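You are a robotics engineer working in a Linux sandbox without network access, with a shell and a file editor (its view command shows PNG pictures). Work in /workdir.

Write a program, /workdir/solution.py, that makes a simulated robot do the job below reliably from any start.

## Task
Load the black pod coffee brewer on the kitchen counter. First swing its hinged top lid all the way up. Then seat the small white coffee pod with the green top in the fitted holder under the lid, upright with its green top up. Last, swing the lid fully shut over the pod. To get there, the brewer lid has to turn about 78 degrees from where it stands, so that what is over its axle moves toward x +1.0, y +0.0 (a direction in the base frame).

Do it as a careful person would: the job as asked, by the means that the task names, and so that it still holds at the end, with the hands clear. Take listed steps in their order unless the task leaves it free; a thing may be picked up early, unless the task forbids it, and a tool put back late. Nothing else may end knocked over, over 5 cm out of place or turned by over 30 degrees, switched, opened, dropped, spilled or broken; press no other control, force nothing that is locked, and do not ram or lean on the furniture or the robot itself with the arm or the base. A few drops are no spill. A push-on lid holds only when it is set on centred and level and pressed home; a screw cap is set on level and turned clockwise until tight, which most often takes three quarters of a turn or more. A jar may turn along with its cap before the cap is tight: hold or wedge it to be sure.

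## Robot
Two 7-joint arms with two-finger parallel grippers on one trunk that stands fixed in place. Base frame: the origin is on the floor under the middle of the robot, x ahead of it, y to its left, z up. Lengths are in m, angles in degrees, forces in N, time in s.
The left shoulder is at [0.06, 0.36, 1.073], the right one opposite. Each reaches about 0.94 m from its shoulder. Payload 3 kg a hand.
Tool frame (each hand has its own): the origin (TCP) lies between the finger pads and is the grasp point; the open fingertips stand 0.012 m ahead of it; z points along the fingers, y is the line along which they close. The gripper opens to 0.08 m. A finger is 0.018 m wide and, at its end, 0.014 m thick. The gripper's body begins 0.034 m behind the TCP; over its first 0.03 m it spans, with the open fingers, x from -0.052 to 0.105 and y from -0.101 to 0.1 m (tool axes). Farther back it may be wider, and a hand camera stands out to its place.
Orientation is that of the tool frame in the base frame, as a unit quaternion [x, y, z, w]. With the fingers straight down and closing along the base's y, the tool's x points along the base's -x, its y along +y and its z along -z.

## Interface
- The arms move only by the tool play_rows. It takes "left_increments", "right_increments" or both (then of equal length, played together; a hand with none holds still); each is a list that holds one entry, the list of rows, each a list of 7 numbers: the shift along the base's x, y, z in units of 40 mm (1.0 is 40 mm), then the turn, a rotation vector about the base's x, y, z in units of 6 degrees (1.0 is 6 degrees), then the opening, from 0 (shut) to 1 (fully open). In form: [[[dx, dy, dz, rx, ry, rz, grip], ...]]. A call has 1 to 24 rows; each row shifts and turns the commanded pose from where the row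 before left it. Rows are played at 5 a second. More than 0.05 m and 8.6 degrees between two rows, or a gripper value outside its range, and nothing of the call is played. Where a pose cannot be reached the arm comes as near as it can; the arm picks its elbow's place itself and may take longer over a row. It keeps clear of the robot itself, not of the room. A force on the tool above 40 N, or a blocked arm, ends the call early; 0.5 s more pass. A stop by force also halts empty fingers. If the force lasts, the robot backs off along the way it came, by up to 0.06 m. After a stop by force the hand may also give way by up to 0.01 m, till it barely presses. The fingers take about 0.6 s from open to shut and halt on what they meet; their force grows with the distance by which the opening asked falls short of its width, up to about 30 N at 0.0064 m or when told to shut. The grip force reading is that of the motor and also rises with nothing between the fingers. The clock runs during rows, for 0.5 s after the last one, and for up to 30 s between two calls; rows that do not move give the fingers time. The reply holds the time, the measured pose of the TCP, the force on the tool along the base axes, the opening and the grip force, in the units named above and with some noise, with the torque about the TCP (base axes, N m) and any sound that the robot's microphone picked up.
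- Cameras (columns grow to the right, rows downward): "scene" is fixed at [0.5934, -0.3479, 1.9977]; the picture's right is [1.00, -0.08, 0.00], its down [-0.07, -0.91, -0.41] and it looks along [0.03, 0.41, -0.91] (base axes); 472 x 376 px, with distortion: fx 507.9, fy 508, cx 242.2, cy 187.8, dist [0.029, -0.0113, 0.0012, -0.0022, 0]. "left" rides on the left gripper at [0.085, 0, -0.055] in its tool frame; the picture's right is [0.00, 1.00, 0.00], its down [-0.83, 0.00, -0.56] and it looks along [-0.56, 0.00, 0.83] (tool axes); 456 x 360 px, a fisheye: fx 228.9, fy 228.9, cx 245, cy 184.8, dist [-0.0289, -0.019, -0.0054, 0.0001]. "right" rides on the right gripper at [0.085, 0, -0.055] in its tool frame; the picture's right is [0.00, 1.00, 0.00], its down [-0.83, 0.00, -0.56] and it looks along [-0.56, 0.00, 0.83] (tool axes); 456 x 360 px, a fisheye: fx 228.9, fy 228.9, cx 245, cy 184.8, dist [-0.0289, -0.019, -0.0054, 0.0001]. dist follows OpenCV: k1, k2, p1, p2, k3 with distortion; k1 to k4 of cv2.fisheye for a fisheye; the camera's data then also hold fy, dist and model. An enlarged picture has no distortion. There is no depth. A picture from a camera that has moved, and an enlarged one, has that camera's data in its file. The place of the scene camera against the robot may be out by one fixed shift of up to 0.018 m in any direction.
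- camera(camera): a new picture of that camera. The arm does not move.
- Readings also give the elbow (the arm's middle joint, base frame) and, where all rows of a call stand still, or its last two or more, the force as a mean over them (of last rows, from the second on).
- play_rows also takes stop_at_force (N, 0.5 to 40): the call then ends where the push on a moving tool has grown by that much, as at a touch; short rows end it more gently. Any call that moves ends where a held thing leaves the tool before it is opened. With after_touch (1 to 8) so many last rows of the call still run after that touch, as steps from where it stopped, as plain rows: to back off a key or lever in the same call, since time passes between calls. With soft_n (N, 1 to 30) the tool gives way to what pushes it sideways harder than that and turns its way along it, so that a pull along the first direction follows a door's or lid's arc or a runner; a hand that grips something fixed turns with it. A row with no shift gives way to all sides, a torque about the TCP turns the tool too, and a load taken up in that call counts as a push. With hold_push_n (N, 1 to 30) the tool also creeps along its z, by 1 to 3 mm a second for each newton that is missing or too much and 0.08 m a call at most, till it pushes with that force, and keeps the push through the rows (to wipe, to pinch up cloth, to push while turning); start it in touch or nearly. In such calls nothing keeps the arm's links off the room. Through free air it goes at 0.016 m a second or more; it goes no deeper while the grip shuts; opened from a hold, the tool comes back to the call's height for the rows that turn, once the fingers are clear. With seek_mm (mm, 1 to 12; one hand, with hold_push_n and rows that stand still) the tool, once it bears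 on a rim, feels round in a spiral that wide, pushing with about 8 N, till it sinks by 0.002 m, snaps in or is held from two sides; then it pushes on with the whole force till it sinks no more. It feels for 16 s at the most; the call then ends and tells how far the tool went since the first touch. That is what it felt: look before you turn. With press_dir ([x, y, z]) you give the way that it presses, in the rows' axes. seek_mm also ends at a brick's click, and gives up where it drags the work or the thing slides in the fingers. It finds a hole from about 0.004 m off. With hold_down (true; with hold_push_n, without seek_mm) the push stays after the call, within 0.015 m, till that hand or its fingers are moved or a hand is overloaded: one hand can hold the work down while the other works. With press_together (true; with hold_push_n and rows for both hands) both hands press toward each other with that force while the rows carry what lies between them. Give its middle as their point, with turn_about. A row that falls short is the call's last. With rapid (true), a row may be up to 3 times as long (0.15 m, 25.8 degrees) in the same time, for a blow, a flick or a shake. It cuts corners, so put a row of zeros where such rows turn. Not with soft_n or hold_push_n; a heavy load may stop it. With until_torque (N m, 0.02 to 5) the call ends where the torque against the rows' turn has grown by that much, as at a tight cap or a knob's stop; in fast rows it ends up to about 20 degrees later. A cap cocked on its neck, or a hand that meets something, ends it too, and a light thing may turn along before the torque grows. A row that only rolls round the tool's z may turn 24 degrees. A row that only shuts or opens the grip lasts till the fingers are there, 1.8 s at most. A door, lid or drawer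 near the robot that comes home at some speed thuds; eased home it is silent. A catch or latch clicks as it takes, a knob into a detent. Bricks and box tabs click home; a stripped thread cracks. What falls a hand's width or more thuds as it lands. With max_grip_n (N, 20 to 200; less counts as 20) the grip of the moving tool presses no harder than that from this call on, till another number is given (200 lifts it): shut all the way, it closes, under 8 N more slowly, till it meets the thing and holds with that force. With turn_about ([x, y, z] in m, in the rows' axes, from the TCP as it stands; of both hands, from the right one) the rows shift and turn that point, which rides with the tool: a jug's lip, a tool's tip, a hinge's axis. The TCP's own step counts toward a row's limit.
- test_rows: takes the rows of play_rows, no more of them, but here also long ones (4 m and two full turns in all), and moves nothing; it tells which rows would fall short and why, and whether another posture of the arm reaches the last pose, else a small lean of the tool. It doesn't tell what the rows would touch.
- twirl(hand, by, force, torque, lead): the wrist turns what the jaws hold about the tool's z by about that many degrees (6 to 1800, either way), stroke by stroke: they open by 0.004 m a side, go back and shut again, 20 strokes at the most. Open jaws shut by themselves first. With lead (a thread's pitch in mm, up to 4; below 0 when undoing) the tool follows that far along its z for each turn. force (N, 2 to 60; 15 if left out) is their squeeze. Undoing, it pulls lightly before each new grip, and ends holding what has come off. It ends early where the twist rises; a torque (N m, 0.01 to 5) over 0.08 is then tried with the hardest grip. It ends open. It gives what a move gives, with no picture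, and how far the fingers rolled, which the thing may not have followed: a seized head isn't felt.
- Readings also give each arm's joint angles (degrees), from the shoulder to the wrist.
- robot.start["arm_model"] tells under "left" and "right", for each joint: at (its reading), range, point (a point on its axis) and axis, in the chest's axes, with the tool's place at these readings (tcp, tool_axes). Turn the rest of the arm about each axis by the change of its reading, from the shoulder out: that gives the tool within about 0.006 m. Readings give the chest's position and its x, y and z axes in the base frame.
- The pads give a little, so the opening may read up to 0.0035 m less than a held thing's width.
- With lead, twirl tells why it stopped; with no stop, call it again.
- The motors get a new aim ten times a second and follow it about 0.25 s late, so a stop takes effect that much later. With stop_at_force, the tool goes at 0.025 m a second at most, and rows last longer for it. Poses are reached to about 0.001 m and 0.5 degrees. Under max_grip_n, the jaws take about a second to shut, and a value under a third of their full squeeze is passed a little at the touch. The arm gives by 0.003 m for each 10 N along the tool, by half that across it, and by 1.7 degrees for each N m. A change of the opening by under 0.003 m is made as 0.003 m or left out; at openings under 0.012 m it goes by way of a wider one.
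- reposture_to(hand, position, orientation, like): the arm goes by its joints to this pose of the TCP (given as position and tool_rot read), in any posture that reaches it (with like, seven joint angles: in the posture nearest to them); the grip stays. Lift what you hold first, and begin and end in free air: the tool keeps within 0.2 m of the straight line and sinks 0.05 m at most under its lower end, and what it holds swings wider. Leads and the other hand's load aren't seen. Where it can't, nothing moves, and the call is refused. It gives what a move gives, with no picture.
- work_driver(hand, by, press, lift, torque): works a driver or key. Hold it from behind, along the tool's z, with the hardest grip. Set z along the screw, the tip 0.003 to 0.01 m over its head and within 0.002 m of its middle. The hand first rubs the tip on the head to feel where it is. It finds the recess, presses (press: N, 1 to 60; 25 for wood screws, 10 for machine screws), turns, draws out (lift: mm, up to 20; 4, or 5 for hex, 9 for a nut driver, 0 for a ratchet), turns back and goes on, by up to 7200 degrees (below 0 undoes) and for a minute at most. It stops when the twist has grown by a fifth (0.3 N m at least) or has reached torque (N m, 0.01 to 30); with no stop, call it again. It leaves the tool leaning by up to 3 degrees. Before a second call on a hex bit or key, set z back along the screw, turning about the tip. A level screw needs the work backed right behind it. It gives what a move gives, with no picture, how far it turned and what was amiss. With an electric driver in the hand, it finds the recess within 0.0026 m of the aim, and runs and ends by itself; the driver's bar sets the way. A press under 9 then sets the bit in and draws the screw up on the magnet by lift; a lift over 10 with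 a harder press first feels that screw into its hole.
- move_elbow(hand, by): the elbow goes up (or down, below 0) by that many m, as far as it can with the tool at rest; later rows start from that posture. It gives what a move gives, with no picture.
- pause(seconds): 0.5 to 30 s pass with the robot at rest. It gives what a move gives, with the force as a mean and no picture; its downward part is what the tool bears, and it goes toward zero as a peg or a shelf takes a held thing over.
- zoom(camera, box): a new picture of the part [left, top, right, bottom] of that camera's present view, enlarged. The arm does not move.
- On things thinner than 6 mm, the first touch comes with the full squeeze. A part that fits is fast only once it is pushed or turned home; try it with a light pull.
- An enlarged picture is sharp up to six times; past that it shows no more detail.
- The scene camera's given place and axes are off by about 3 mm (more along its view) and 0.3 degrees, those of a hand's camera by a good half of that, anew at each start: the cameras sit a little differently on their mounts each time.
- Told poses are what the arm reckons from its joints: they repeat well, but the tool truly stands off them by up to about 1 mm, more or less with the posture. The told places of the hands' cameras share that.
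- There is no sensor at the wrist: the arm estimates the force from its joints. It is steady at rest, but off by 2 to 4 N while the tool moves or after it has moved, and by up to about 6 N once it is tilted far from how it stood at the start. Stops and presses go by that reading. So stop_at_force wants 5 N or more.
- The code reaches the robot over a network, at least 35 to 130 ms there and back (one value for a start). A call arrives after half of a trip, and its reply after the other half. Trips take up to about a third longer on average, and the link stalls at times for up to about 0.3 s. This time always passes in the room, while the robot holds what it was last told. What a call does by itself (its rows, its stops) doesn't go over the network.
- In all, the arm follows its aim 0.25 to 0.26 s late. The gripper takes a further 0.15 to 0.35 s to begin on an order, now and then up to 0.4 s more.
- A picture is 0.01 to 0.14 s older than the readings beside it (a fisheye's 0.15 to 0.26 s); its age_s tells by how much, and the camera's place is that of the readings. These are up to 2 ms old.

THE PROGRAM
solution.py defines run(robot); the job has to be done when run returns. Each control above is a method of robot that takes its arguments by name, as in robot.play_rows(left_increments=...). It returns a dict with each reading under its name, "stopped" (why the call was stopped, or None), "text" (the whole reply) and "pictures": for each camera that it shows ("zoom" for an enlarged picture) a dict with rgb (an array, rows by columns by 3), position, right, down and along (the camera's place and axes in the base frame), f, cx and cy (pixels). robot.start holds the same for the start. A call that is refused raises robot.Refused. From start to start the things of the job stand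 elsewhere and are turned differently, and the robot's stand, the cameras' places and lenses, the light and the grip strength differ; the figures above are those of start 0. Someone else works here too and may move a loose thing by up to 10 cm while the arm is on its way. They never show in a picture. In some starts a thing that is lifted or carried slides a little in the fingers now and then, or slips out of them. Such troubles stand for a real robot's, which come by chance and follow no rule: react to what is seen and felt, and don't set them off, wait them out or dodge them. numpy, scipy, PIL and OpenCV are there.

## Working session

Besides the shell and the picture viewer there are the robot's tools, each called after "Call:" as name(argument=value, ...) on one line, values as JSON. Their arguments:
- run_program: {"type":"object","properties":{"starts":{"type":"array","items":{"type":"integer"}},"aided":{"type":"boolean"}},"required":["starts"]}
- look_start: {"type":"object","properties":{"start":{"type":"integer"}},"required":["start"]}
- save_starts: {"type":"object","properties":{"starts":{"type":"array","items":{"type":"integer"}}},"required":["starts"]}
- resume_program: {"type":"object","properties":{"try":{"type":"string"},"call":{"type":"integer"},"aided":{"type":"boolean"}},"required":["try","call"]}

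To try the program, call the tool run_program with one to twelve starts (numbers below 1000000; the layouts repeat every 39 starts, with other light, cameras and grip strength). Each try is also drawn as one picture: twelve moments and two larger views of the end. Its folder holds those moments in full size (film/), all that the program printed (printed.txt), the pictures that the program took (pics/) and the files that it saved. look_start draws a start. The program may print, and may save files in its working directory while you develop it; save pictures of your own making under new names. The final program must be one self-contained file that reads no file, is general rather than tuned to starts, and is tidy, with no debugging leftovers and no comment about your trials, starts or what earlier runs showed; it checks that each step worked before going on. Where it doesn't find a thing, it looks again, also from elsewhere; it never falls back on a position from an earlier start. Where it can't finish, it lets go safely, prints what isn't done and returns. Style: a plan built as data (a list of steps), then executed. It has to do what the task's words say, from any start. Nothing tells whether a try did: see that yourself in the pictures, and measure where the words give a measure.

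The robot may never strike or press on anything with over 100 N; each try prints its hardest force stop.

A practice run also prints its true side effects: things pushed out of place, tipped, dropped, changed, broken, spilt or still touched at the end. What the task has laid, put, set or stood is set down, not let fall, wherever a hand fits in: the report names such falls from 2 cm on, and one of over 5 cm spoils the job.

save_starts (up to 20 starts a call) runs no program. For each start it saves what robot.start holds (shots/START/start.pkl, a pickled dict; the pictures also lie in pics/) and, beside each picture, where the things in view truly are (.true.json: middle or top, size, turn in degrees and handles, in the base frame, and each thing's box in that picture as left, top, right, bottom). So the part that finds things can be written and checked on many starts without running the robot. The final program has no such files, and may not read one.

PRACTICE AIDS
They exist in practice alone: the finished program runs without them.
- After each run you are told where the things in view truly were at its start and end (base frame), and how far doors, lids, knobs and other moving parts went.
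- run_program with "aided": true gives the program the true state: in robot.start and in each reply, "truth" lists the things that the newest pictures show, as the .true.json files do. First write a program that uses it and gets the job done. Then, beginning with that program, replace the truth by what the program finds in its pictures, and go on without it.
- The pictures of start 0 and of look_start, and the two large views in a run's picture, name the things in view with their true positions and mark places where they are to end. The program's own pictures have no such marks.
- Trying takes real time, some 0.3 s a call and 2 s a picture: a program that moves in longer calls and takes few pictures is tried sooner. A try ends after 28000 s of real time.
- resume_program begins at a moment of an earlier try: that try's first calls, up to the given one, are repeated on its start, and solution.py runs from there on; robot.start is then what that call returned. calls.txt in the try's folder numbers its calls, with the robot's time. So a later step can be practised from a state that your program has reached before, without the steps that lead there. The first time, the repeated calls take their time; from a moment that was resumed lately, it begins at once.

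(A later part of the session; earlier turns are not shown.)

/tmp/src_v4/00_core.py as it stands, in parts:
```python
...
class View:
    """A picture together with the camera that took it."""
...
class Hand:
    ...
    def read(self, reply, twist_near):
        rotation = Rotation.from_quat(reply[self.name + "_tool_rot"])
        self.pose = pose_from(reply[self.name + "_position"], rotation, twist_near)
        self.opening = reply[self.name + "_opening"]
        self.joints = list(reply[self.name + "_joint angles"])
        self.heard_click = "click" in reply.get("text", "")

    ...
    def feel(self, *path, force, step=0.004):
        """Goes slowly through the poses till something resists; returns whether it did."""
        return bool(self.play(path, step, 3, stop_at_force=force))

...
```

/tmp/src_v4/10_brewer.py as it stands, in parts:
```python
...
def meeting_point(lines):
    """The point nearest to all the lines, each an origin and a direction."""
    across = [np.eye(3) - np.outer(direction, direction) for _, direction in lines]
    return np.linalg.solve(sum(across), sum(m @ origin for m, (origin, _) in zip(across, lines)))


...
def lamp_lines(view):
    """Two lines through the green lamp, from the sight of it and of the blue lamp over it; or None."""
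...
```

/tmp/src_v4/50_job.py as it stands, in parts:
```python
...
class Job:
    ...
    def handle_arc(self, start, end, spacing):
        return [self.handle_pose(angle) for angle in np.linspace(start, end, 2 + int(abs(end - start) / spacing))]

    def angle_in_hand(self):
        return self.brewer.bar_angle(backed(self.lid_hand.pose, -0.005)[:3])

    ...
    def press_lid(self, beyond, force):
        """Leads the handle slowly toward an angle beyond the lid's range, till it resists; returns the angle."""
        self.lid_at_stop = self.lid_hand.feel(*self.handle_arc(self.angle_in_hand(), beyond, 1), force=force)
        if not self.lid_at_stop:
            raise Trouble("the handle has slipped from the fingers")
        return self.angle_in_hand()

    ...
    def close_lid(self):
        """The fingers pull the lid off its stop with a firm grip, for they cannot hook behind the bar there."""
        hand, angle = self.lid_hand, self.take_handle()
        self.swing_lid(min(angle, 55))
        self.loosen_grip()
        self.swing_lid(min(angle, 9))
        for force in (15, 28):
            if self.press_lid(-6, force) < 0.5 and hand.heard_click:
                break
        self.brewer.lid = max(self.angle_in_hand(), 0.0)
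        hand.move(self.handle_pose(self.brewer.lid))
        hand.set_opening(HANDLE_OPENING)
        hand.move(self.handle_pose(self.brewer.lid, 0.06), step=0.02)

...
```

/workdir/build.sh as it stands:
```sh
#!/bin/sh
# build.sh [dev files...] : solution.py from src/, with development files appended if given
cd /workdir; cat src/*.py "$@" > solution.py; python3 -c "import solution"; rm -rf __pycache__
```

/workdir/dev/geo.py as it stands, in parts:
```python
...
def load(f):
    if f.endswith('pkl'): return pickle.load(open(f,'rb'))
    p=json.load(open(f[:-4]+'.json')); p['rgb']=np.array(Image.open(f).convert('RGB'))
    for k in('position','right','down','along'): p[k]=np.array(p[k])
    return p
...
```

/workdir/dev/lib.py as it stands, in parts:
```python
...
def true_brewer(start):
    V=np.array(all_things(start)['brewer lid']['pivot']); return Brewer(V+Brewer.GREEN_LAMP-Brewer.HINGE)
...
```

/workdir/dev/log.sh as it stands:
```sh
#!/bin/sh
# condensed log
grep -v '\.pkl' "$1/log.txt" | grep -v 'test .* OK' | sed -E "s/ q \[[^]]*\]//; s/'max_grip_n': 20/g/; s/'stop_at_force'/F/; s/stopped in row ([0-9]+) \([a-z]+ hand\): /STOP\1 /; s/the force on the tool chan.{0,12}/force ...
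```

```bash
cd /workdir && ls runs/020_start74/pics | grep png | tr '\n' ' '; sed -n 76,94p runs/020_start74/calls.txt | tr '\n' ';'; cat dev/mont.py | head -20; ls runs/020_start74/film
```

```text
000_left.png 000_right.png 000_scene.png 003_zoom.png 004_zoom.png 005_left.png 006_right.png 010_zoom.png 014_zoom.png 015_right.png 033_right.png 036_left.png 037_right.png 038_zoom.png 042_left.png 046_left.png 054_zoom.png 079_left.png 080_right.png 081_zoom.png 087_zoom.png 100_zoom.png 101_zoom.png 113_zoom.png 114_zoom.png 117_right.png 133_right.png 136_right.png 148_right.png 76 134.4 s play_rows;77 135.9 s play_rows;78 137.1 s play_rows;79 137.2 s zoom;80 137.3 s zoom;81 138.7 s play_rows;82 143.0 s play_rows;83 144.2 s play_rows;84 145.2 s play_rows;85 146.8 s play_rows;86 148.4 s play_rows;87 150.0 s play_rows;88 150.2 s test_rows;89 151.3 s play_rows;90 151.4 s zoom;91 151.5 s zoom;92 151.7 s test_rows;93 155.7 s play_rows;94 155.8 s camera;import sys,pickle,numpy as np
from PIL import Image
out=sys.argv[1]; n=int(sys.argv[2]); ims=[]
for f in sys.argv[3:]:
    im=Image.fromarray(pickle.load(open(f,'rb'))['rgb']) if f.endswith('pkl') else Image.open(f).convert('RGB')
    ims.append(im)
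w=max(i.width for i in ims);h=max(i.height for i in ims)
W=Image.new('RGB',(w*n,h*((len(ims)+n-1)//n)))
for k,i in enumerate(ims): W.paste(i,(w*(k%n),h*(k//n)))
W.save(out); print(W.size,[i.size for i in ims])
00_0s.png
01_19s.png
02_34s.png
03_52s.png
04_69s.png
05_81s.png
06_98s.png
07_113s.png
08_134s.png
09_161s.png
10_183s.png
11_210s.png
```

View /workdir/runs/020_start74/film.png

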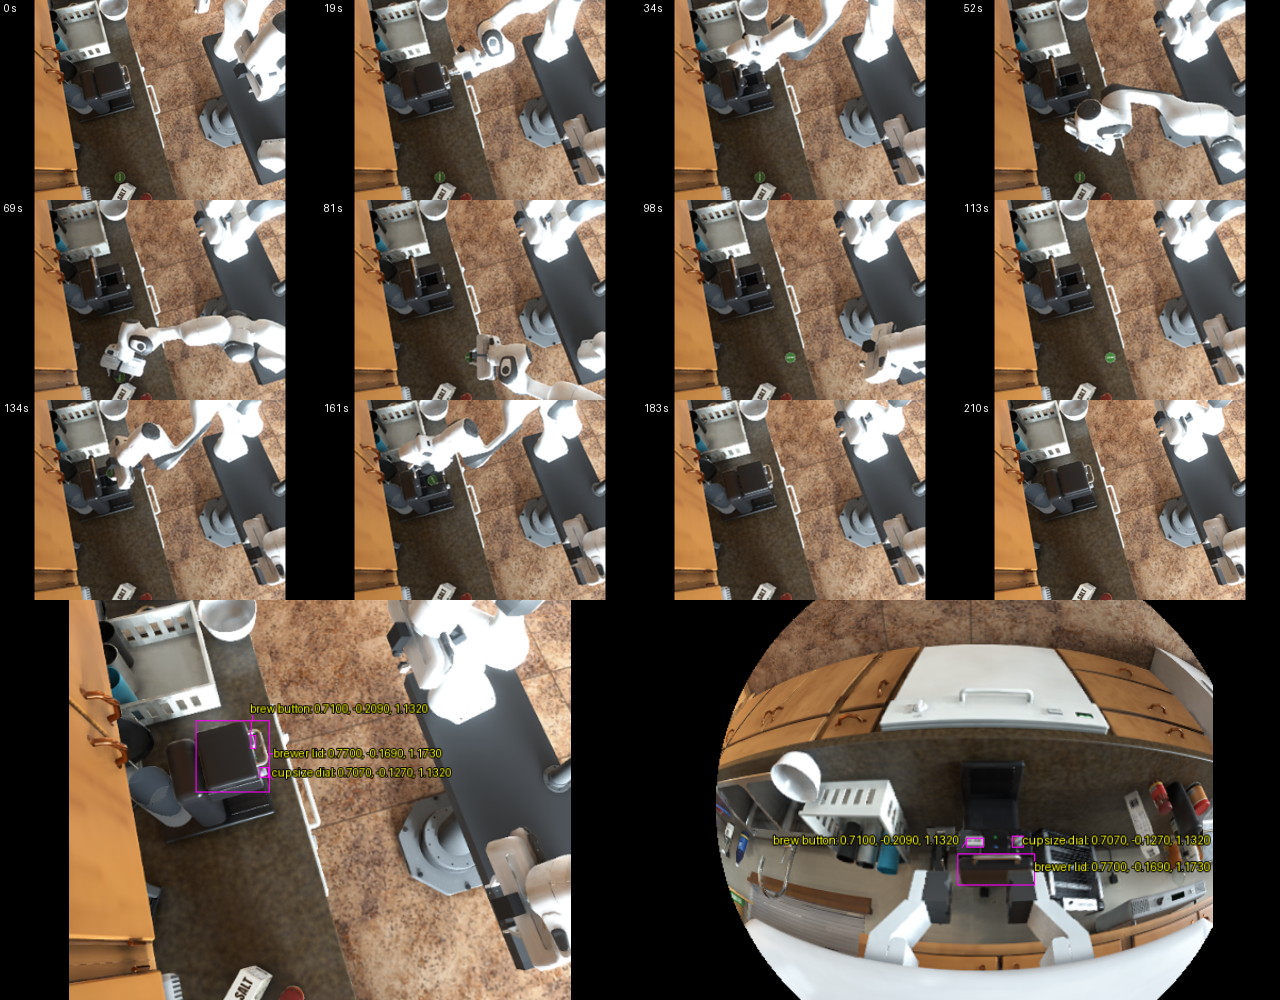

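```bash
cd /workdir && cat > dev/t_74.py <<'EOF'
exec(open('/workdir/dev/lib.py').read())
d='/workdir/runs/020_start74/pics/'
def V(n):
    j=json.load(open(d+n+'.json')); j['rgb']=np.array(Image.open(d+n+'.png').convert('RGB')); return j
print(V('100_zoom').keys())
for n in ('015_right','033_right','117_right','133_right','136_right','148_right'): print(n,V(n).get('position'))
B=true_brewer(35); print('true lamp',B.lamp)
for n in ('010_zoom','014_zoom','100_zoom','113_zoom'):
    v=View(V(n)); L=lamp_lines(v)
    if L: print(n,v.origin,'meet',meeting_point(L),'level',np.mean([e+r*(B.lamp[2]-e[2])/r[2] for e,r in L],axis=0))
    else: print(n,None)
EOF
python3 dev/t_74.py; python3 dev/mont.py /tmp/m.png 4 runs/020_start74/pics/{100_zoom,113_zoom,114_zoom,117_right,133_right,136_right,148_right,015_right}.png
```

```text
dict_keys(['position', 'right', 'down', 'along', 'f', 'cx', 'cy', 'age_s', 'rgb'])
015_right [0.599, -0.2535, 1.1907]
033_right [0.7251, -0.2535, 1.3711]
117_right [0.7236, -0.253, 1.37]
133_right [0.5958, -0.2539, 1.2179]
136_right [0.5922, -0.2533, 1.1937]
148_right [0.5944, -0.2538, 1.1962]
true lamp [ 0.729 -0.17   1.12 ]
010_zoom [ 0.54  -0.169  1.281] meet [ 0.728 -0.169  1.123] level [ 0.732 -0.169  1.12 ]
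014_zoom [ 0.599 -0.253  1.191] meet [ 0.73  -0.168  1.121] level [ 0.732 -0.167  1.12 ]
100_zoom [ 0.662 -0.17   1.214] meet [ 0.73  -0.17   1.123] level [ 0.732 -0.17   1.12 ]
113_zoom [ 0.633 -0.168  1.282] meet [ 0.723 -0.17   1.134] level [ 0.733 -0.17   1.12 ]
(1824, 912) [(456, 456), (456, 456), (456, 456), (456, 360), (456, 360), (456, 360), (456, 360), (456, 360)]
```

View /tmp/m.png

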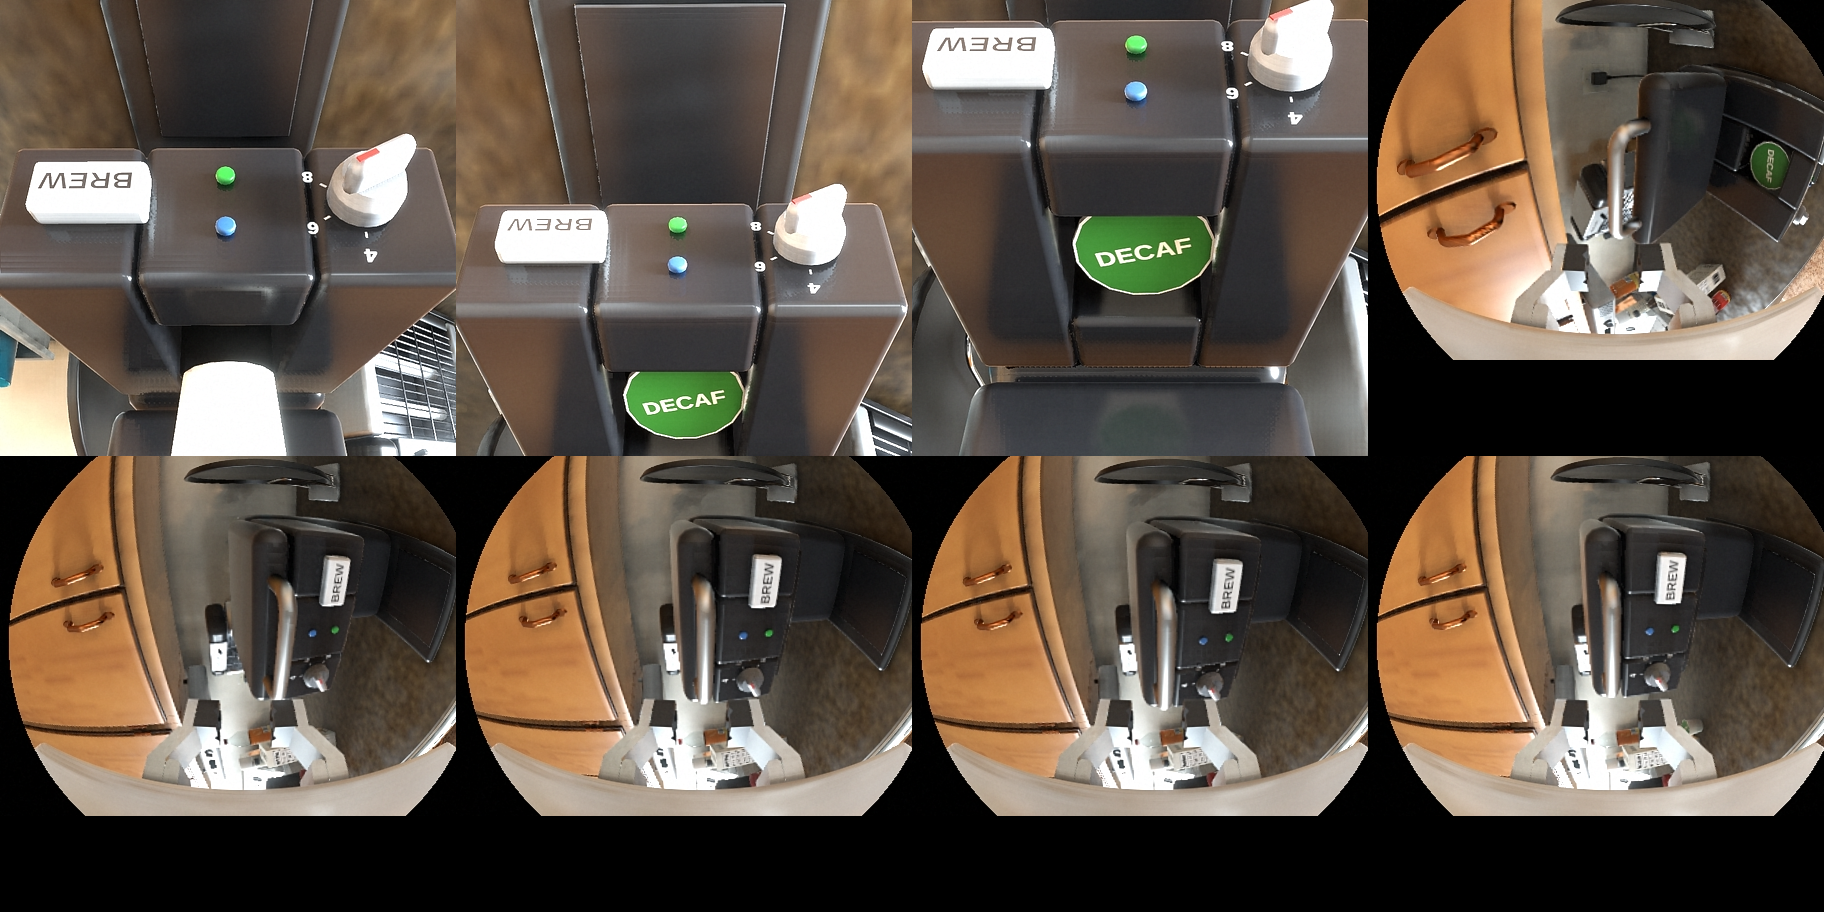

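```bash
cd /workdir && sed -n 9,27p runs/020_start74/calls.txt | tr '\n' ';'; cat > solution.py <<'EOF'
def run(robot):
    s = robot.start
    print(s['right_position'], s['right_wrist_force'], s['right_opening'], s.get('stopped'))
    r = robot.camera(camera='right')
    T = r['truth']; T = T.get('things', []) if isinstance(T, dict) else T
    print([(t['now'], t['pivot']) for t in T if t['name'] == 'brewer lid'])
EOF
for d in runs/01[89]_* runs/021_*; do sh dev/log.sh $d | grep -m1 '{F: 6}' | cut -c1-150; done
```

```text
9 7.9 s zoom;10 8.8 s test_rows;11 13.2 s play_rows;12 13.2 s zoom;13 13.3 s camera;14 14.8 s play_rows;15 17.8 s play_rows;16 18.8 s play_rows;17 20.5 s play_rows;18 21.8 s play_rows;19 24.3 s play_rows;20 25.3 s play_rows;21 27.5 s play_rows;22 29.1 s play_rows;23 33.7 s play_rows;24 36.9 s play_rows;25 37.9 s play_rows;26 39.7 s play_rows;27 39.8 s camera;15 t 19.2 r 23 {F: 6} [0.6894 -0.1685 1.1768] F [-0.6 -0.3 3.0] op 0.0 STOP14 force0.0 [0.845 -0.17 1.172]) pod ([0.797 0.02 0.932] 0 -170.0)
15 t 20.0 r 22 {F: 6} [0.69 -0.1197 1.1764] F [-1.2 2.5 0.8] op 0.0 STOP15 force0.0 [0.845 -0.12 1.172]) pod ([0.713 0.257 0.932] 0 -70.0)
15 t 21.9 r 24 {F: 6} [0.691 -0.1197 1.1815] F [-3.5 2.5 -6.4] op 0.0 STOP23 force0.0 [0.845 -0.12 1.172]) pod ([0.674 0.157 0.932] 0 -65.0)
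15 t 18.1 r 22 {F: 6} [0.6401 -0.1188 1.1784] F [-1.9 -0.1 0.5] op 0.0 STOP16 force0.0 [0.795 -0.12 1.172]) pod ([0.796 0.146 0.932] 0 -32.0)
15 t 18.9 r 22 {F: 6} [0.6895 -0.1198 1.1773] F [1.4 1.1 0.3] op 0.0 STOP14 force0.0 [0.845 -0.12 1.172]) pod ([0.722 0.285 0.932] 0 117.0)
15 t 19.3 r 23 {F: 6} [0.6406 -0.122 1.1799] F [-1.8 2.8 -2.5] op 0.0 STOP19 force0.0 [0.795 -0.12 1.172]) pod ([0.635 0.168 0.932] 0 -51.0)
15 t 20.4 r 23 {F: 6} [0.6899 -0.1675 1.1779] F [1.8 2.6 -0.1] op 0.0 STOP15 force0.0 [0.845 -0.17 1.172]) pod ([0.686 0.18 0.932] 0 -8.0)
15 t 19.7 r 22 {F: 6} [0.6904 -0.1185 1.1781] F [-0.7 4.7 2.4] op 0.0 STOP18 force0.0 [0.845 -0.12 1.172]) pod ([0.84 0.185 0.932] 0 -109.0)
15 t 19.1 r 22 {F: 6} [0.6898 -0.1205 1.1787] F [0.4 -2.1 0.9] op 0.0 STOP18 force0.0 [0.845 -0.12 1.172]) pod ([0.739 0.103 0.932] 0 -163.0)
15 t 18.2 r 23 {F: 6} [0.6897 -0.1687 1.1768] F [0.5 -0.9 3.8] op 0.0 STOP11 force0.0 [0.845 -0.17 1.172]) pod ([0.797 0.02 0.932] 0 -170.0)
15 t 19.2 r 23 {F: 6} [0.6911 -0.171 1.1781] F [-1.6 -0.7 0.5] op 0.0 STOP15 force0.0 [0.845 -0.17 1.172]) pod ([0.866 0.211 0.932] 0 174.0)
15 t 20.0 r 22 {F: 6} [0.6909 -0.1202 1.1814] F [-3.0 3.2 -5.3] op 0.0 STOP16 force0.0 [0.845 -0.12 1.172]) pod ([0.674 0.157 0.932] 0 -65.0)
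15 t 19.3 r 22 {F: 6} [0.7397 -0.1682 1.1771] F [0.2 -0.1 0.1] op 0.0 STOP9 force-0.0 [0.895 -0.17 1.172]) pod ([0.831 0.271 0.932] 0 -1.0)
15 t 19.1 r 23 {F: 6} [0.6902 -0.1683 1.1783] F [2.3 2.8 1.0] op 0.0 STOP12 force0.0 [0.845 -0.17 1.172]) pod ([0.686 0.18 0.932] 0 -8.0)
15 t 18.1 r 22 {F: 6} [0.6896 -0.1694 1.1758] F [-0.4 0.8 2.8] op 0.0 STOP11 force0.0 [0.845 -0.17 1.172]) pod ([0.877 0.235 0.932] 0 -104.0)
15 t 19.0 r 22 {F: 6} [0.7403 -0.1197 1.1768] F [-1.7 0.2 -2.0] op 0.0 STOP11 force0.0 [0.895 -0.12 1.172]) pod ([0.79 0.037 0.932] 0 -144.0)
15 t 17.4 r 22 {F: 6} [0.6898 -0.1698 1.1765] F [-1.7 0.5 0.4] op 0.0 STOP11 force0.0 [0.845 -0.17 1.172]) pod ([0.877 0.235 0.932] 0 -104.0)
```

Call:
resume_program(try="020_start74", call=15, aided=true)

```text
start 74: the program ran to its end; ended at 18 s after 1 calls; force stops 0; side effects: brewer lid is still touched; picture: runs/022_start74/film.png
truly, at the start (base frame, m): brewer lid middle [0.785, -0.17, 1.173], turned to -0.0 degrees (shut 0.0, open 80.0); decaf coffee pod middle [0.877, 0.235, 0.932], turned -104.0 degrees; brew button middle [0.726, -0.21, 1.132], slid to -0.0 (shut 0.0, open 0.003)
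truly, at the end (base frame, m): brewer lid middle [0.785, -0.17, 1.173], turned to -0.0 degrees (shut 0.0, open 80.0); decaf coffee pod middle [0.877, 0.235, 0.932], turned -104.0 degrees; cup size dial middle [0.722, -0.128, 1.132], turned to 60.0 degrees (shut 0.0, open 120.0); brew button middle [0.726, -0.21, 1.132], slid to -0.0 (shut 0.0, open 0.003); pod coffee brewer middle [0.875, -0.17, 1.04], turned -90.0 degrees; brewer water tank middle [0.975, -0.17, 1.028], turned 180.0 degrees; dishwasher start button middle [0.626, -0.005, 0.812], slid to -0.0 (shut 0.0, open 0.003); dishwasher dial middle [0.622, -0.355, 0.795], turned to 0.0 degrees (shut 0.0, open 120.0)
truly, parts that move: brewer lid turns from 0 (shut) to 80 (open) degrees: -0 at the start, -0 to -0 on the way, -0 at the end; brew button slides from 0 (shut) to 3 (open) mm: -0 at the start, -0 to -0 on the way, -0 at the end; cup size dial turns from 0 (shut) to 120 (open) degrees: 60 at the start, 60 to 60 on the way, 60 at the end; dishwasher start button slides from 0 (shut) to 3 (open) mm: -0 at the start, -0 to -0 on the way, -0 at the end; dishwasher dial turns from 0 (shut) to 120 (open) degrees: 0 at the start, 0 to 0 on the way, 0 at the end
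[0.6897, -0.1691, 1.1769] [-1.9, 0.2, 0.8] 0.0 stopped in row 12 (right hand): the force on the tool changed by as much as was asked; the commanded pose now lies on the row's line, as far along as the tool got
[(-0.0, [0.845, -0.17, 1.172])]
```

Call:
resume_program(try="020_start74", call=97, aided=true)

```text
start 74: the program ran to its end; ended at 161 s after 1 calls; force stops 0; side effects: brewer lid is still touched; picture: runs/023_start74/film.png
truly, at the start (base frame, m): brewer lid middle [0.785, -0.17, 1.173], turned to -0.0 degrees (shut 0.0, open 80.0); decaf coffee pod middle [0.877, 0.235, 0.932], turned -104.0 degrees; brew button middle [0.726, -0.21, 1.132], slid to -0.0 (shut 0.0, open 0.003)
truly, at the end (base frame, m): brewer lid middle [0.813, -0.17, 1.222], turned to 56.0 degrees (shut 0.0, open 80.0); decaf coffee pod middle [0.778, -0.169, 1.132], turned 89.0 degrees; pod holder top [0.785, -0.17, 1.11], turned -90.0 degrees; brew button middle [0.726, -0.21, 1.132], slid to -0.0 (shut 0.0, open 0.003); cup size dial middle [0.722, -0.128, 1.132], turned to 60.0 degrees (shut 0.0, open 120.0); pod coffee brewer middle [0.875, -0.17, 1.04], turned -90.0 degrees; brewer water tank middle [0.975, -0.17, 1.028], turned -180.0 degrees; pizza pan middle [1.105, -0.335, 1.078], turned -180.0 degrees
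truly, parts that move: brewer lid turns from 0 (shut) to 80 (open) degrees: -0 at the start, -0 to 80 on the way, 56 at the end; brew button slides from 0 (shut) to 3 (open) mm: -0 at the start, -0 to -0 on the way, -0 at the end; cup size dial turns from 0 (shut) to 120 (open) degrees: 60 at the start, 60 to 60 on the way, 60 at the end; dishwasher start button slides from 0 (shut) to 3 (open) mm: -0 at the start, -0 to -0 on the way, -0 at the end; dishwasher dial turns from 0 (shut) to 120 (open) degrees: 0 at the start, 0 to 0 on the way, 0 at the end; radio tuning knob turns from 0 (shut) to 240 (open) degrees: 40 at the start, 40 to 40 on the way, 40 at the end; bug lamp tray slides from 0 (shut) to 60 (open) mm: 0 at the start, 0 to 0 on the way, 0 at the end; towel chest top drawer slides from 0 (shut) to 370 (open) mm: 0 at the start, 0 to 0 on the way, 0 at the end
[0.7629, -0.1696, 1.2897] [6.9, 0.5, 0.3] 0.0098 None
[(56.0, [0.845, -0.17, 1.172])]
```

Call:
resume_program(try="020_start74", call=99, aided=true)

```text
start 74: the program ran to its end; ended at 167 s after 1 calls; force stops 0; side effects: none; picture: runs/024_start74/film.png
truly, at the start (base frame, m): brewer lid middle [0.785, -0.17, 1.173], turned to -0.0 degrees (shut 0.0, open 80.0); decaf coffee pod middle [0.877, 0.235, 0.932], turned -104.0 degrees; brew button middle [0.726, -0.21, 1.132], slid to -0.0 (shut 0.0, open 0.003)
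truly, at the end (base frame, m): brewer lid middle [0.786, -0.17, 1.183], turned to 9.9 degrees (shut 0.0, open 80.0); decaf coffee pod middle [0.778, -0.169, 1.132], turned 89.0 degrees; cup size dial middle [0.722, -0.128, 1.132], turned to 60.0 degrees (shut 0.0, open 120.0); brew button middle [0.726, -0.21, 1.132], slid to -0.0 (shut 0.0, open 0.003); pod coffee brewer middle [0.875, -0.17, 1.04], turned -90.0 degrees; brewer water tank middle [0.975, -0.17, 1.028], turned -180.0 degrees; dishwasher start button middle [0.626, -0.005, 0.812], slid to -0.0 (shut 0.0, open 0.003); pizza pan middle [1.105, -0.335, 1.078], turned -180.0 degrees; dishwasher dial middle [0.622, -0.355, 0.795], turned to 0.0 degrees (shut 0.0, open 120.0)
truly, parts that move: brewer lid turns from 0 (shut) to 80 (open) degrees: -0 at the start, -0 to 56.3 on the way, 9.9 at the end; brew button slides from 0 (shut) to 3 (open) mm: -0 at the start, -0 to -0 on the way, -0 at the end; cup size dial turns from 0 (shut) to 120 (open) degrees: 60 at the start, 60 to 60 on the way, 60 at the end; dishwasher start button slides from 0 (shut) to 3 (open) mm: -0 at the start, -0 to -0 on the way, -0 at the end; dishwasher dial turns from 0 (shut) to 120 (open) degrees: 0 at the start, 0 to 0 on the way, 0 at the end
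[0.7038, -0.1686, 1.1959] [-0.5, -0.1, 1.7] 0.0138 None
[(9.9, [0.845, -0.17, 1.172])]
```

Call:
resume_program(try="020_start74", call=100, aided=true)

```text
start 74: the program ran to its end; ended at 173 s after 1 calls; force stops 0; side effects: brewer lid is still touched; picture: runs/025_start74/film.png
truly, at the start (base frame, m): brewer lid middle [0.785, -0.17, 1.173], turned to -0.0 degrees (shut 0.0, open 80.0); decaf coffee pod middle [0.877, 0.235, 0.932], turned -104.0 degrees; brew button middle [0.726, -0.21, 1.132], slid to -0.0 (shut 0.0, open 0.003)
truly, at the end (base frame, m): brewer lid middle [0.773, -0.17, 1.173], turned to -0.0 degrees (shut 0.0, open 80.0); decaf coffee pod middle [0.765, -0.167, 1.132], turned 104.0 degrees; cup size dial middle [0.709, -0.128, 1.132], turned to 60.0 degrees (shut 0.0, open 120.0); brew button middle [0.714, -0.21, 1.132], slid to -0.0 (shut 0.0, open 0.003); pod coffee brewer middle [0.862, -0.169, 1.04], turned -90.0 degrees; brewer water tank middle [0.962, -0.169, 1.028], turned -180.0 degrees; dishwasher start button middle [0.626, -0.005, 0.812], slid to -0.0 (shut 0.0, open 0.003); dishwasher dial middle [0.622, -0.355, 0.795], turned to 0.0 degrees (shut 0.0, open 120.0); pizza pan middle [1.105, -0.335, 1.078], turned -180.0 degrees
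truly, parts that move: brewer lid turns from 0 (shut) to 80 (open) degrees: -0 at the start, -0 to 80 on the way, -0 at the end; brew button slides from 0 (shut) to 3 (open) mm: -0 at the start, -0 to -0 on the way, -0 at the end; cup size dial turns from 0 (shut) to 120 (open) degrees: 60 at the start, 60 to 60 on the way, 60 at the end; dishwasher start button slides from 0 (shut) to 3 (open) mm: -0 at the start, -0 to -0 on the way, -0 at the end; dishwasher dial turns from 0 (shut) to 120 (open) degrees: 0 at the start, 0 to 0 on the way, 0 at the end; radio tuning knob turns from 0 (shut) to 240 (open) degrees: 40 at the start, 40 to 40 on the way, 40 at the end; radio power button slides from 0 (shut) to 3 (open) mm: -0 at the start, -0 to -0 on the way, -0 at the end; bug lamp tray slides from 0 (shut) to 60 (open) mm: 0 at the start, 0 to 0 on the way, 0 at the end
[0.7027, -0.1685, 1.1671] [2.4, -0.3, 14.7] 0.0161 None
[(-0.0, [0.832, -0.17, 1.172])]
```

```bash
cd /workdir; for d in runs/01[89]_* runs/021_*; do sh dev/log.sh $d | grep -E '\{F: (15|28)\}' | tail -2 | grep -v 'op 0.0[2-9]' | cut -c1-170; done
```

```text
77 t 123.7 r 17 {F: 15} [0.702 -0.1192 1.1711] F [0.6 2.2 3.8] op 0.0146 STOP17 forceclick'] lid (-0.0 [0.845 -0.12 1.172]) pod ([0.785 -0.12 1.132] 0 -91.0)
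96 t 155.4 r 16 {F: 15} [0.6522 -0.1194 1.1721] F [-0.6 -0.1 5.9] op 0.0146 STOP16 forceclick'] lid (-0.0 [0.796 -0.119 1.172]) pod ([0.74 -0.117 1.132] 0 -170.0)
95 t 155.5 r 17 {F: 15} [0.7015 -0.1195 1.1697] F [2.7 0.4 5.1] op 0.0146 STOP17 forceclick'] lid (-0.0 [0.845 -0.12 1.172]) pod ([0.791 -0.128 1.132] 0 -72.0)
67 t 105.4 r 17 {F: 15} [0.6522 -0.1225 1.1715] F [-0.2 0.3 0.7] op 0.0142 STOP17 forceclick'] lid (-0.0 [0.795 -0.12 1.172]) pod ([0.739 -0.125 1.132] 0 -91.0)
144 t 234.4 r 17 {F: 15} [0.7027 -0.1195 1.1711] F [1.6 3.3 7.3] op 0.0143 STOP17 forceclick'] lid (-0.0 [0.845 -0.12 1.172]) pod ([0.781 -0.126 1.132] 0 72.0)
67 t 104.4 r 17 {F: 15} [0.7022 -0.1222 1.1713] F [3.3 -2.2 5.4] op 0.0144 STOP17 forceclick'] lid (-0.0 [0.845 -0.12 1.172]) pod ([0.784 -0.118 1.132] 0 179.0)
213 t 361.9 r 16 {F: 15} [0.7011 -0.1696 1.1715] F [1.2 -2.3 3.8] op 0.0146 STOP16 forceclick'] lid (-0.0 [0.845 -0.17 1.172]) pod ([0.787 -0.171 1.132] 0 -91.0)
151 t 265.8 r 16 {F: 15} [0.7017 -0.1706 1.1714] F [2.0 -1.1 4.1] op 0.0144 STOP16 forceclick'] lid (-0.0 [0.845 -0.17 1.172]) pod ([0.787 -0.17 1.132] 0 0.0)
99 t 174.6 r 16 {F: 15} [0.7505 -0.1674 1.1717] F [1.7 -0.9 4.9] op 0.0141 STOP16 forceclick'] lid (-0.0 [0.895 -0.17 1.172]) pod ([0.834 -0.176 1.132] 0 -98.0)
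236 t 420.0 r 16 {F: 15} [0.7017 -0.1699 1.1713] F [3.3 2.1 3.2] op 0.0142 STOP16 forceclick'] lid (-0.0 [0.845 -0.17 1.172]) pod ([0.778 -0.175 1.132] 0 -2.0)
123 t 221.4 r 17 {F: 15} [0.7013 -0.1695 1.1718] F [1.5 -0.8 6.1] op 0.0144 STOP17 forceclick'] lid (-0.0 [0.845 -0.17 1.172]) pod ([0.784 -0.168 1.132] 0 90.0)
67 t 108.7 r 17 {F: 15} [0.7521 -0.1192 1.172] F [0.0 0.8 2.6] op 0.0141 STOP17 forceclick'] lid (-0.0 [0.896 -0.12 1.172]) pod ([0.836 -0.121 1.132] 0 -117.0)
```

```bash
cd /workdir && python3 - <<'EOF'
def sub(path, old, new):
    s=open(path).read(); assert s.count(old)==1,(path,old); open(path,'w').write(s.replace(old,new))
J='src/50_job.py'
sub(J,'''        """Leads the handle slowly toward an angle beyond the lid's range, till it resists; returns the angle."""
        self.lid_at_stop = self.lid_hand.feel(*self.handle_arc(self.angle_in_hand(), beyond, 1), force=force)
        if not self.lid_at_stop:
''','''        """Leads the handle slowly toward an angle beyond the lid's range, till it resists; returns the angle."""
        resisted = self.lid_hand.feel(*self.handle_arc(self.angle_in_hand(), beyond, 1), force=force)
        self.lid_at_stop = resisted or self.lid_hand.heard_click
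        if not self.lid_at_stop:
''')
sub(J,'''        for force in (15, 28):
            if self.press_lid(-6, force) < 0.5 and hand.heard_click:
                break
''','''        latched = False
        for force in (7, 14, 26):
            home = self.press_lid(-7, force) < 0.5
            latched = latched or hand.heard_click
            if home and latched:
                break
''')
EOF
./build.sh
cat > dev/bounces.py <<'EOF'
import re,sys,glob,numpy as np
for d in sorted(glob.glob('/workdir/runs/0[12]*_start*/log.txt')):
    rows=[]; plan=''
    for l in open(d):
        if l.startswith('# plan_transfer'): plan=l[17:].strip()
        m=re.match(r'\d+ t ([\d.]+) (\w+) (\d+) (\{.*?\}) (\[.*?\]) F .*? op ([\d.]+) .*pod \((\[.*?\]), (\d+)',l)
        if m: rows.append((np.array(eval(m[5])),float(m[6]),np.array(eval(m[7])),plan,l))
    for i,(a,b) in enumerate(zip(rows,rows[1:])):
        if 0.027<a[1]<0.0315 and np.linalg.norm(a[0]-a[2])<0.05 and (b[1]<0.027 or np.linalg.norm(b[0]-b[2])>0.06) and b[0][2]>1.0:
            end=rows[min(i+3,len(rows)-1)][2]
            print(d[14:-8],'from',a[0].round(2),'tcp',b[0].round(2),'pod',b[2].round(2),'end',end.round(2),'dx %.2f'%(end[0]-b[0][0]),a[3][:30],'op',b[1])
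EOF
python3 dev/bounces.py
```

```text
013_start9 from [0.83 0.28 1.02] tcp [0.82 0.25 1.02] pod [0.8  0.22 0.93] end [0.8  0.22 0.92] dx -0.02 4.0 l spot pick t20 h57 tw-57  op 0.0246
014_start10 from [0.79 0.08 1.02] tcp [ 0.7  -0.05  1.23] pod [ 0.69 -0.03  1.18] end [ 0.69 -0.03  1.18] dx -0.01 1.6 l SEAT pick t35 h-74 tw74  op 0.0042
014_start22 from [0.87 0.21 1.02] tcp [0.7  0.13 1.02] pod [0.76 0.1  0.92] end [0.76 0.1  0.92] dx 0.06 6.5 l spot pick t40 h61 tw-61  op 0.0238
014_start35 from [0.88 0.23 1.02] tcp [0.81 0.17 1.02] pod [0.79 0.26 0.92] end [0.79 0.26 0.92] dx -0.02 6.0 l spot pick t30 h53 tw-53  op 0.0052
015_start18 from [0.84 0.12 0.96] tcp [0.84 0.12 1.  ] pod [0.8  0.12 0.92] end [0.8  0.12 0.92] dx -0.03 4.3 l spot pick t20 h3 tw-3 pl op 0.0162
015_start18 from [0.78 0.12 0.99] tcp [0.78 0.09 1.1 ] pod [-0.19  0.26  0.07] end [-0.3   0.67  0.02] dx -1.08 1.4 r SEAT pick t50 h-1 tw-179 op 0.0
015_start3 from [ 0.84 -0.12  1.22] tcp [ 0.84 -0.12  1.2 ] pod [ 0.83 -0.12  1.13] end [ 0.83 -0.12  1.13] dx -0.01 3.6 r SEAT pick t40 h-35 tw35  op 0.0238
015_start35 from [0.87 0.23 1.02] tcp [0.72 0.08 1.02] pod [0.66 0.03 0.92] end [0.66 0.03 0.92] dx -0.06 8.4 l spot pick t35 h60 tw-60  op 0.0054
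016_start18 from [0.84 0.12 1.02] tcp [0.79 0.12 1.02] pod [0.7  0.12 0.92] end [0.7  0.12 0.92] dx -0.09 4.3 l spot pick t20 h3 tw-3 pl op 0.0109
016_start35 from [0.69 0.12 0.96] tcp [0.69 0.12 1.02] pod [0.69 0.11 0.93] end [0.69 0.11 0.93] dx -0.00 2.2 r SEAT pick t40 h-3 tw3 pl op 0.0225
017_start20 from [0.71 0.26 1.02] tcp [0.74 0.14 1.15] pod [0.63 0.31 0.06] end [0.45 0.53 0.02] dx -0.29 2.2 r SEAT pick t40 h30 tw-30  op 0.0
017_start29 from [0.75 0.08 1.12] tcp [0.75 0.08 1.12] pod [0.34 0.22 0.14] end [0.26 0.17 0.02] dx -0.49 2.1 l SEAT pick t40 h-31 tw31  op 0.0504
017_start30 from [0.71 0.18 1.01] tcp [0.73 0.12 1.09] pod [ 0.64 -0.02  0.94] end [-0.7  -0.54  0.02] dx -1.43 1.7 r SEAT pick t40 h47 tw-47  op 0.0208
017_start32 from [0.67 0.09 1.12] tcp [0.67 0.09 1.12] pod [ 0.58 -0.1   0.04] end [ 0.58 -0.16  0.02] dx -0.09 1.7 r SEAT pick t40 h40 tw-40  op 0.0494
017_start34 from [0.68 0.2  1.11] tcp [0.68 0.2  1.11] pod [0.64 0.12 0.92] end [0.64 0.12 0.92] dx -0.05 1.9 r SEAT pick t40 h40 tw-40  op 0.0503
017_start36 from [0.72 0.02 1.23] tcp [0.72 0.02 1.23] pod [ 0.43 -0.42  0.04] end [ 0.42 -1.25  0.02] dx -0.30 1.7 r SEAT pick t40 h46 tw-46  op 0.0505
017_start37 from [0.74 0.08 1.08] tcp [0.74 0.08 1.08] pod [0.74 0.07 0.93] end [0.74 0.07 0.93] dx -0.00 1.7 r SEAT pick t40 h18 tw-18  op 0.0495
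018_start29 from [0.79 0.15 0.99] tcp [0.72 0.02 1.21] pod [0.6  0.17 0.92] end [0.6  0.17 0.92] dx -0.11 2.1 l SEAT pick t40 h-31 tw31  op 0.002
018_start36 from [0.71 0.12 0.99] tcp [0.71 0.08 1.11] pod [0.68 0.14 0.92] end [0.68 0.14 0.92] dx -0.03 1.7 r SEAT pick t40 h46 tw-46  op 0.0135
019_start22 from [0.7  0.07 0.99] tcp [ 0.75 -0.13  1.23] pod [0.66 0.11 0.93] end [0.66 0.11 0.92] dx -0.09 1.7 r SEAT pick t40 h47 tw-47  op 0.0126
021_start74 from [0.77 0.13 0.99] tcp [0.77 0.02 1.16] pod [0.42 0.11 0.11] end [-0.68  1.02  0.02] dx -1.45 1.7 r SEAT pick t40 h16 tw-16  op 0.0094
```

```bash
cd /workdir && ./build.sh dev/spy.py dev/main.py
```

```text
(no output)
```

Call:
run_program(starts=[74,49,23,7], aided=true)

```text
start 74: the program ran to its end; ended at 181 s after 105 calls; force stops 0; side effects: none; picture: runs/026_start74/film.png
truly, at the start (base frame, m): brewer lid middle [0.785, -0.17, 1.173], turned to -0.0 degrees (shut 0.0, open 80.0); decaf coffee pod middle [0.877, 0.235, 0.932], turned -104.0 degrees; brew button middle [0.726, -0.21, 1.132], slid to -0.0 (shut 0.0, open 0.003)
truly, at the end (base frame, m): brewer lid middle [0.786, -0.17, 1.173], turned to -0.0 degrees (shut 0.0, open 80.0); decaf coffee pod middle [0.785, -0.17, 1.132], turned 86.0 degrees; brew button middle [0.726, -0.21, 1.132], slid to -0.0 (shut 0.0, open 0.003); cup size dial middle [0.723, -0.128, 1.132], turned to 60.0 degrees (shut 0.0, open 120.0)
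truly, parts that move: brewer lid turns from 0 (shut) to 80 (open) degrees: -0 at the start, -0 to 80 on the way, -0 at the end; brew button slides from 0 (shut) to 3 (open) mm: -0 at the start, -0 to -0 on the way, -0 at the end; cup size dial turns from 0 (shut) to 120 (open) degrees: 60 at the start, 60 to 60 on the way, 60 at the end; dishwasher start button slides from 0 (shut) to 3 (open) mm: -0 at the start, -0 to -0 on the way, -0 at the end; dishwasher dial turns from 0 (shut) to 120 (open) degrees: 0 at the start, 0 to 0 on the way, 0 at the end; bug lamp switch turns from 0 (shut) to 40 (open) degrees: -0 at the start, -0 to -0 on the way, -0 at the end; radio tuning knob turns from 0 (shut) to 240 (open) degrees: 40 at the start, 40 to 40 on the way, 40 at the end; radio power button slides from 0 (shut) to 3 (open) mm: -0 at the start, -0 to -0 on the way, -0 at the end
# plan_transfer: 9.9 l spot pick t60 h59 tw121 place t60 h-15 tw195 pitch0
# plan_transfer: 1.9 r SEAT pick t40 h66 tw-66 place t40 h-0 tw0 pitch0
Done: the pod is seated and the lid is shut.

start 49: the program ran to its end; ended at 123 s after 76 calls; force stops 0; side effects: none; picture: runs/026_start49/film.png
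truly, at the start (base frame, m): brewer lid middle [0.735, -0.07, 1.173], turned to -0.0 degrees (shut 0.0, open 80.0); decaf coffee pod middle [0.721, 0.05, 0.932], turned 21.0 degrees; cup size dial middle [0.672, -0.028, 1.132], turned to 60.0 degrees (shut 0.0, open 120.0)
truly, at the end (base frame, m): brewer lid middle [0.736, -0.07, 1.173], turned to -0.0 degrees (shut 0.0, open 80.0); decaf coffee pod middle [0.732, -0.067, 1.132], turned 93.0 degrees; brew button middle [0.677, -0.11, 1.132], slid to -0.0 (shut 0.0, open 0.003); cup size dial middle [0.673, -0.028, 1.132], turned to 60.0 degrees (shut 0.0, open 120.0)
truly, parts that move: brewer lid turns from 0 (shut) to 80 (open) degrees: -0 at the start, -0 to 80 on the way, -0 at the end; cup size dial turns from 0 (shut) to 120 (open) degrees: 60 at the start, 60 to 60 on the way, 60 at the end; brew button slides from 0 (shut) to 3 (open) mm: -0 at the start, -0 to -0 on the way, -0 at the end; dishwasher start button slides from 0 (shut) to 3 (open) mm: -0 at the start, -0 to -0 on the way, -0 at the end; dishwasher dial turns from 0 (shut) to 120 (open) degrees: 0 at the start, 0 to 0 on the way, 0 at the end; bug lamp switch turns from 0 (shut) to 40 (open) degrees: -0 at the start, -0 to -0 on the way, -0 at the end; bug lamp tray slides from 0 (shut) to 60 (open) mm: 0 at the start, 0 to 0 on the way, 0 at the end; dishwasher door turns from 0 (shut) to 90 (open) degrees: 0 at the start, 0 to 0 on the way, 0 at the end
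# plan_transfer: 2.7 l SEAT pick t40 h-68 tw68 place t40 h-1 tw1 pitch0
Done: the pod is seated and the lid is shut.

start 23: the program ran to its end; ended at 122 s after 73 calls; force stops 0; side effects: none; picture: runs/026_start23/film.png
truly, at the start (base frame, m): brewer lid middle [0.785, -0.12, 1.173], turned to -0.0 degrees (shut 0.0, open 80.0); decaf coffee pod middle [0.674, 0.157, 0.932], turned -65.0 degrees; brew button middle [0.726, -0.16, 1.132], slid to -0.0 (shut 0.0, open 0.003); cup size dial middle [0.722, -0.078, 1.132], turned to 60.0 degrees (shut 0.0, open 120.0)
truly, at the end (base frame, m): brewer lid middle [0.785, -0.12, 1.173], turned to -0.0 degrees (shut 0.0, open 80.0); decaf coffee pod middle [0.792, -0.114, 1.132], turned -88.0 degrees; brew button middle [0.726, -0.16, 1.132], slid to -0.0 (shut 0.0, open 0.003); cup size dial middle [0.723, -0.078, 1.132], turned to 60.0 degrees (shut 0.0, open 120.0)
truly, parts that move: brewer lid turns from 0 (shut) to 80 (open) degrees: -0 at the start, -0 to 80 on the way, -0 at the end; brew button slides from 0 (shut) to 3 (open) mm: -0 at the start, -0 to -0 on the way, -0 at the end; cup size dial turns from 0 (shut) to 120 (open) degrees: 60 at the start, 60 to 60 on the way, 60 at the end; dishwasher start button slides from 0 (shut) to 3 (open) mm: -0 at the start, -0 to -0 on the way, -0 at the end; dishwasher dial turns from 0 (shut) to 120 (open) degrees: 0 at the start, 0 to 0 on the way, 0 at the end; bug lamp switch turns from 0 (shut) to 40 (open) degrees: -0 at the start, -0 to -0 on the way, -0 at the end; radio tuning knob turns from 0 (shut) to 240 (open) degrees: 40 at the start, 40 to 40 on the way, 40 at the end
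# plan_transfer: 1.7 r SEAT pick t40 h25 tw-25 place t40 h-1 tw1 pitch0
Done: the pod is seated and the lid is shut.

start 7: the program ran to its end; ended at 121 s after 75 calls; force stops 0; side effects: none; picture: runs/026_start7/film.png
truly, at the start (base frame, m): brewer lid middle [0.785, -0.07, 1.173], turned to -0.0 degrees (shut 0.0, open 80.0); decaf coffee pod middle [0.877, 0.185, 0.932], turned 69.0 degrees
truly, at the end (base frame, m): brewer lid middle [0.786, -0.07, 1.173], turned to -0.0 degrees (shut 0.0, open 80.0); decaf coffee pod middle [0.784, -0.072, 1.132], turned 89.0 degrees; brew button middle [0.726, -0.11, 1.132], slid to -0.0 (shut 0.0, open 0.003); cup size dial middle [0.723, -0.028, 1.132], turned to 60.0 degrees (shut 0.0, open 120.0)
truly, parts that move: brewer lid turns from 0 (shut) to 80 (open) degrees: -0 at the start, -0 to 80 on the way, -0 at the end; brew button slides from 0 (shut) to 3 (open) mm: -0 at the start, -0 to -0 on the way, -0 at the end; cup size dial turns from 0 (shut) to 120 (open) degrees: 60 at the start, 60 to 60 on the way, 60 at the end; dishwasher start button slides from 0 (shut) to 3 (open) mm: -0 at the start, -0 to -0 on the way, -0 at the end; dishwasher dial turns from 0 (shut) to 120 (open) degrees: 0 at the start, 0 to 0 on the way, 0 at the end; bug lamp switch turns from 0 (shut) to 40 (open) degrees: -0 at the start, -0 to -0 on the way, -0 at the end; bug lamp tray slides from 0 (shut) to 60 (open) mm: 0 at the start, 0 to 0 on the way, 0 at the end; radio tuning knob turns from 0 (shut) to 240 (open) degrees: 40 at the start, 40 to 40 on the way, 40 at the end
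# plan_transfer: 2.0 l SEAT pick t40 h-20 tw20 place t40 h-1 tw1 pitch0
Done: the pod is seated and the lid is shut.
```

```bash
cd /workdir && ./build.sh; for d in $(ls -d runs/* | tail -4); do echo $d; sh dev/log.sh $d | tail -11 | grep -A1 -E '\{F: (7|14|26)\}' | cut -c1-170; done
```

```text
runs/026_start23
67 t 112.2 r 17 {F: 7} [0.703 -0.1218 1.1717] F [0.0 2.5 -4.8] op 0.0136 STOP13 forceclick'] lid (-0.0 [0.845 -0.12 1.172]) pod ([0.792 -0.114 1.132] 0 -88.0)
68 t 113.2 r 2 {} [0.7028 -0.122 1.1733] F [0.4 3.5 -6.6] op 0.0136  lid (-0.0 [0.845 -0.12 1.172]) pod ([0.792 -0.114 1.132] 0 -88.0)
runs/026_start49
69 t 111.5 r 18 {F: 7} [0.6509 -0.0673 1.1779] F [2.3 0.9 -1.3] op 0.0142 STOP13 force.3 [0.796 -0.07 1.172]) pod ([0.732 -0.067 1.132] 0 93.0)
70 t 114.0 r 10 {F: 14} [0.651 -0.0671 1.1724] F [2.9 0.7 -1.4] op 0.0142 STOP10 forceclick'] lid (-0.0 [0.796 -0.07 1.172]) pod ([0.732 -0.067 1.132] 0 93.0)
71 t 114.9 r 2 {} [0.6496 -0.0671 1.173] F [2.8 1.7 -3.0] op 0.0139  lid (-0.0 [0.796 -0.07 1.172]) pod ([0.732 -0.067 1.132] 0 93.0)
runs/026_start7
69 t 111.9 r 18 {F: 7} [0.701 -0.0702 1.1718] F [0.7 0.1 2.6] op 0.0143 STOP16 forceclick'] lid (-0.0 [0.845 -0.07 1.172]) pod ([0.784 -0.072 1.132] 0 89.0)
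70 t 112.8 r 2 {} [0.6999 -0.0695 1.1731] F [-0.4 -0.6 0.1] op 0.0139  lid (-0.0 [0.845 -0.07 1.172]) pod ([0.784 -0.072 1.132] 0 89.0)
runs/026_start74
99 t 171.7 r 18 {F: 7} [0.7006 -0.1689 1.1748] F [-0.8 -0.4 0.7] op 0.0138 STOP13 forceclick'] lid (-0.0 [0.845 -0.17 1.172]) pod ([0.785 -0.17 1.132] 0 86.0)
100 t 172.7 r 2 {} [0.7007 -0.1689 1.1753] F [-0.8 -0.5 0.7] op 0.0138  lid (-0.0 [0.845 -0.17 1.172]) pod ([0.785 -0.17 1.132] 0 86.0)
```

```bash
cd /workdir && wc -l solution.py && grep -cE "truth|pickle|Spy" solution.py; md5sum solution.py; cp solution.py /tmp/solution_027.py; rm -rf /tmp/src_v5; cp -r src /tmp/src_v5
```

```text
1252 solution.py
0
396034ce52feacef6f9d1df43ea78b50  solution.py
```

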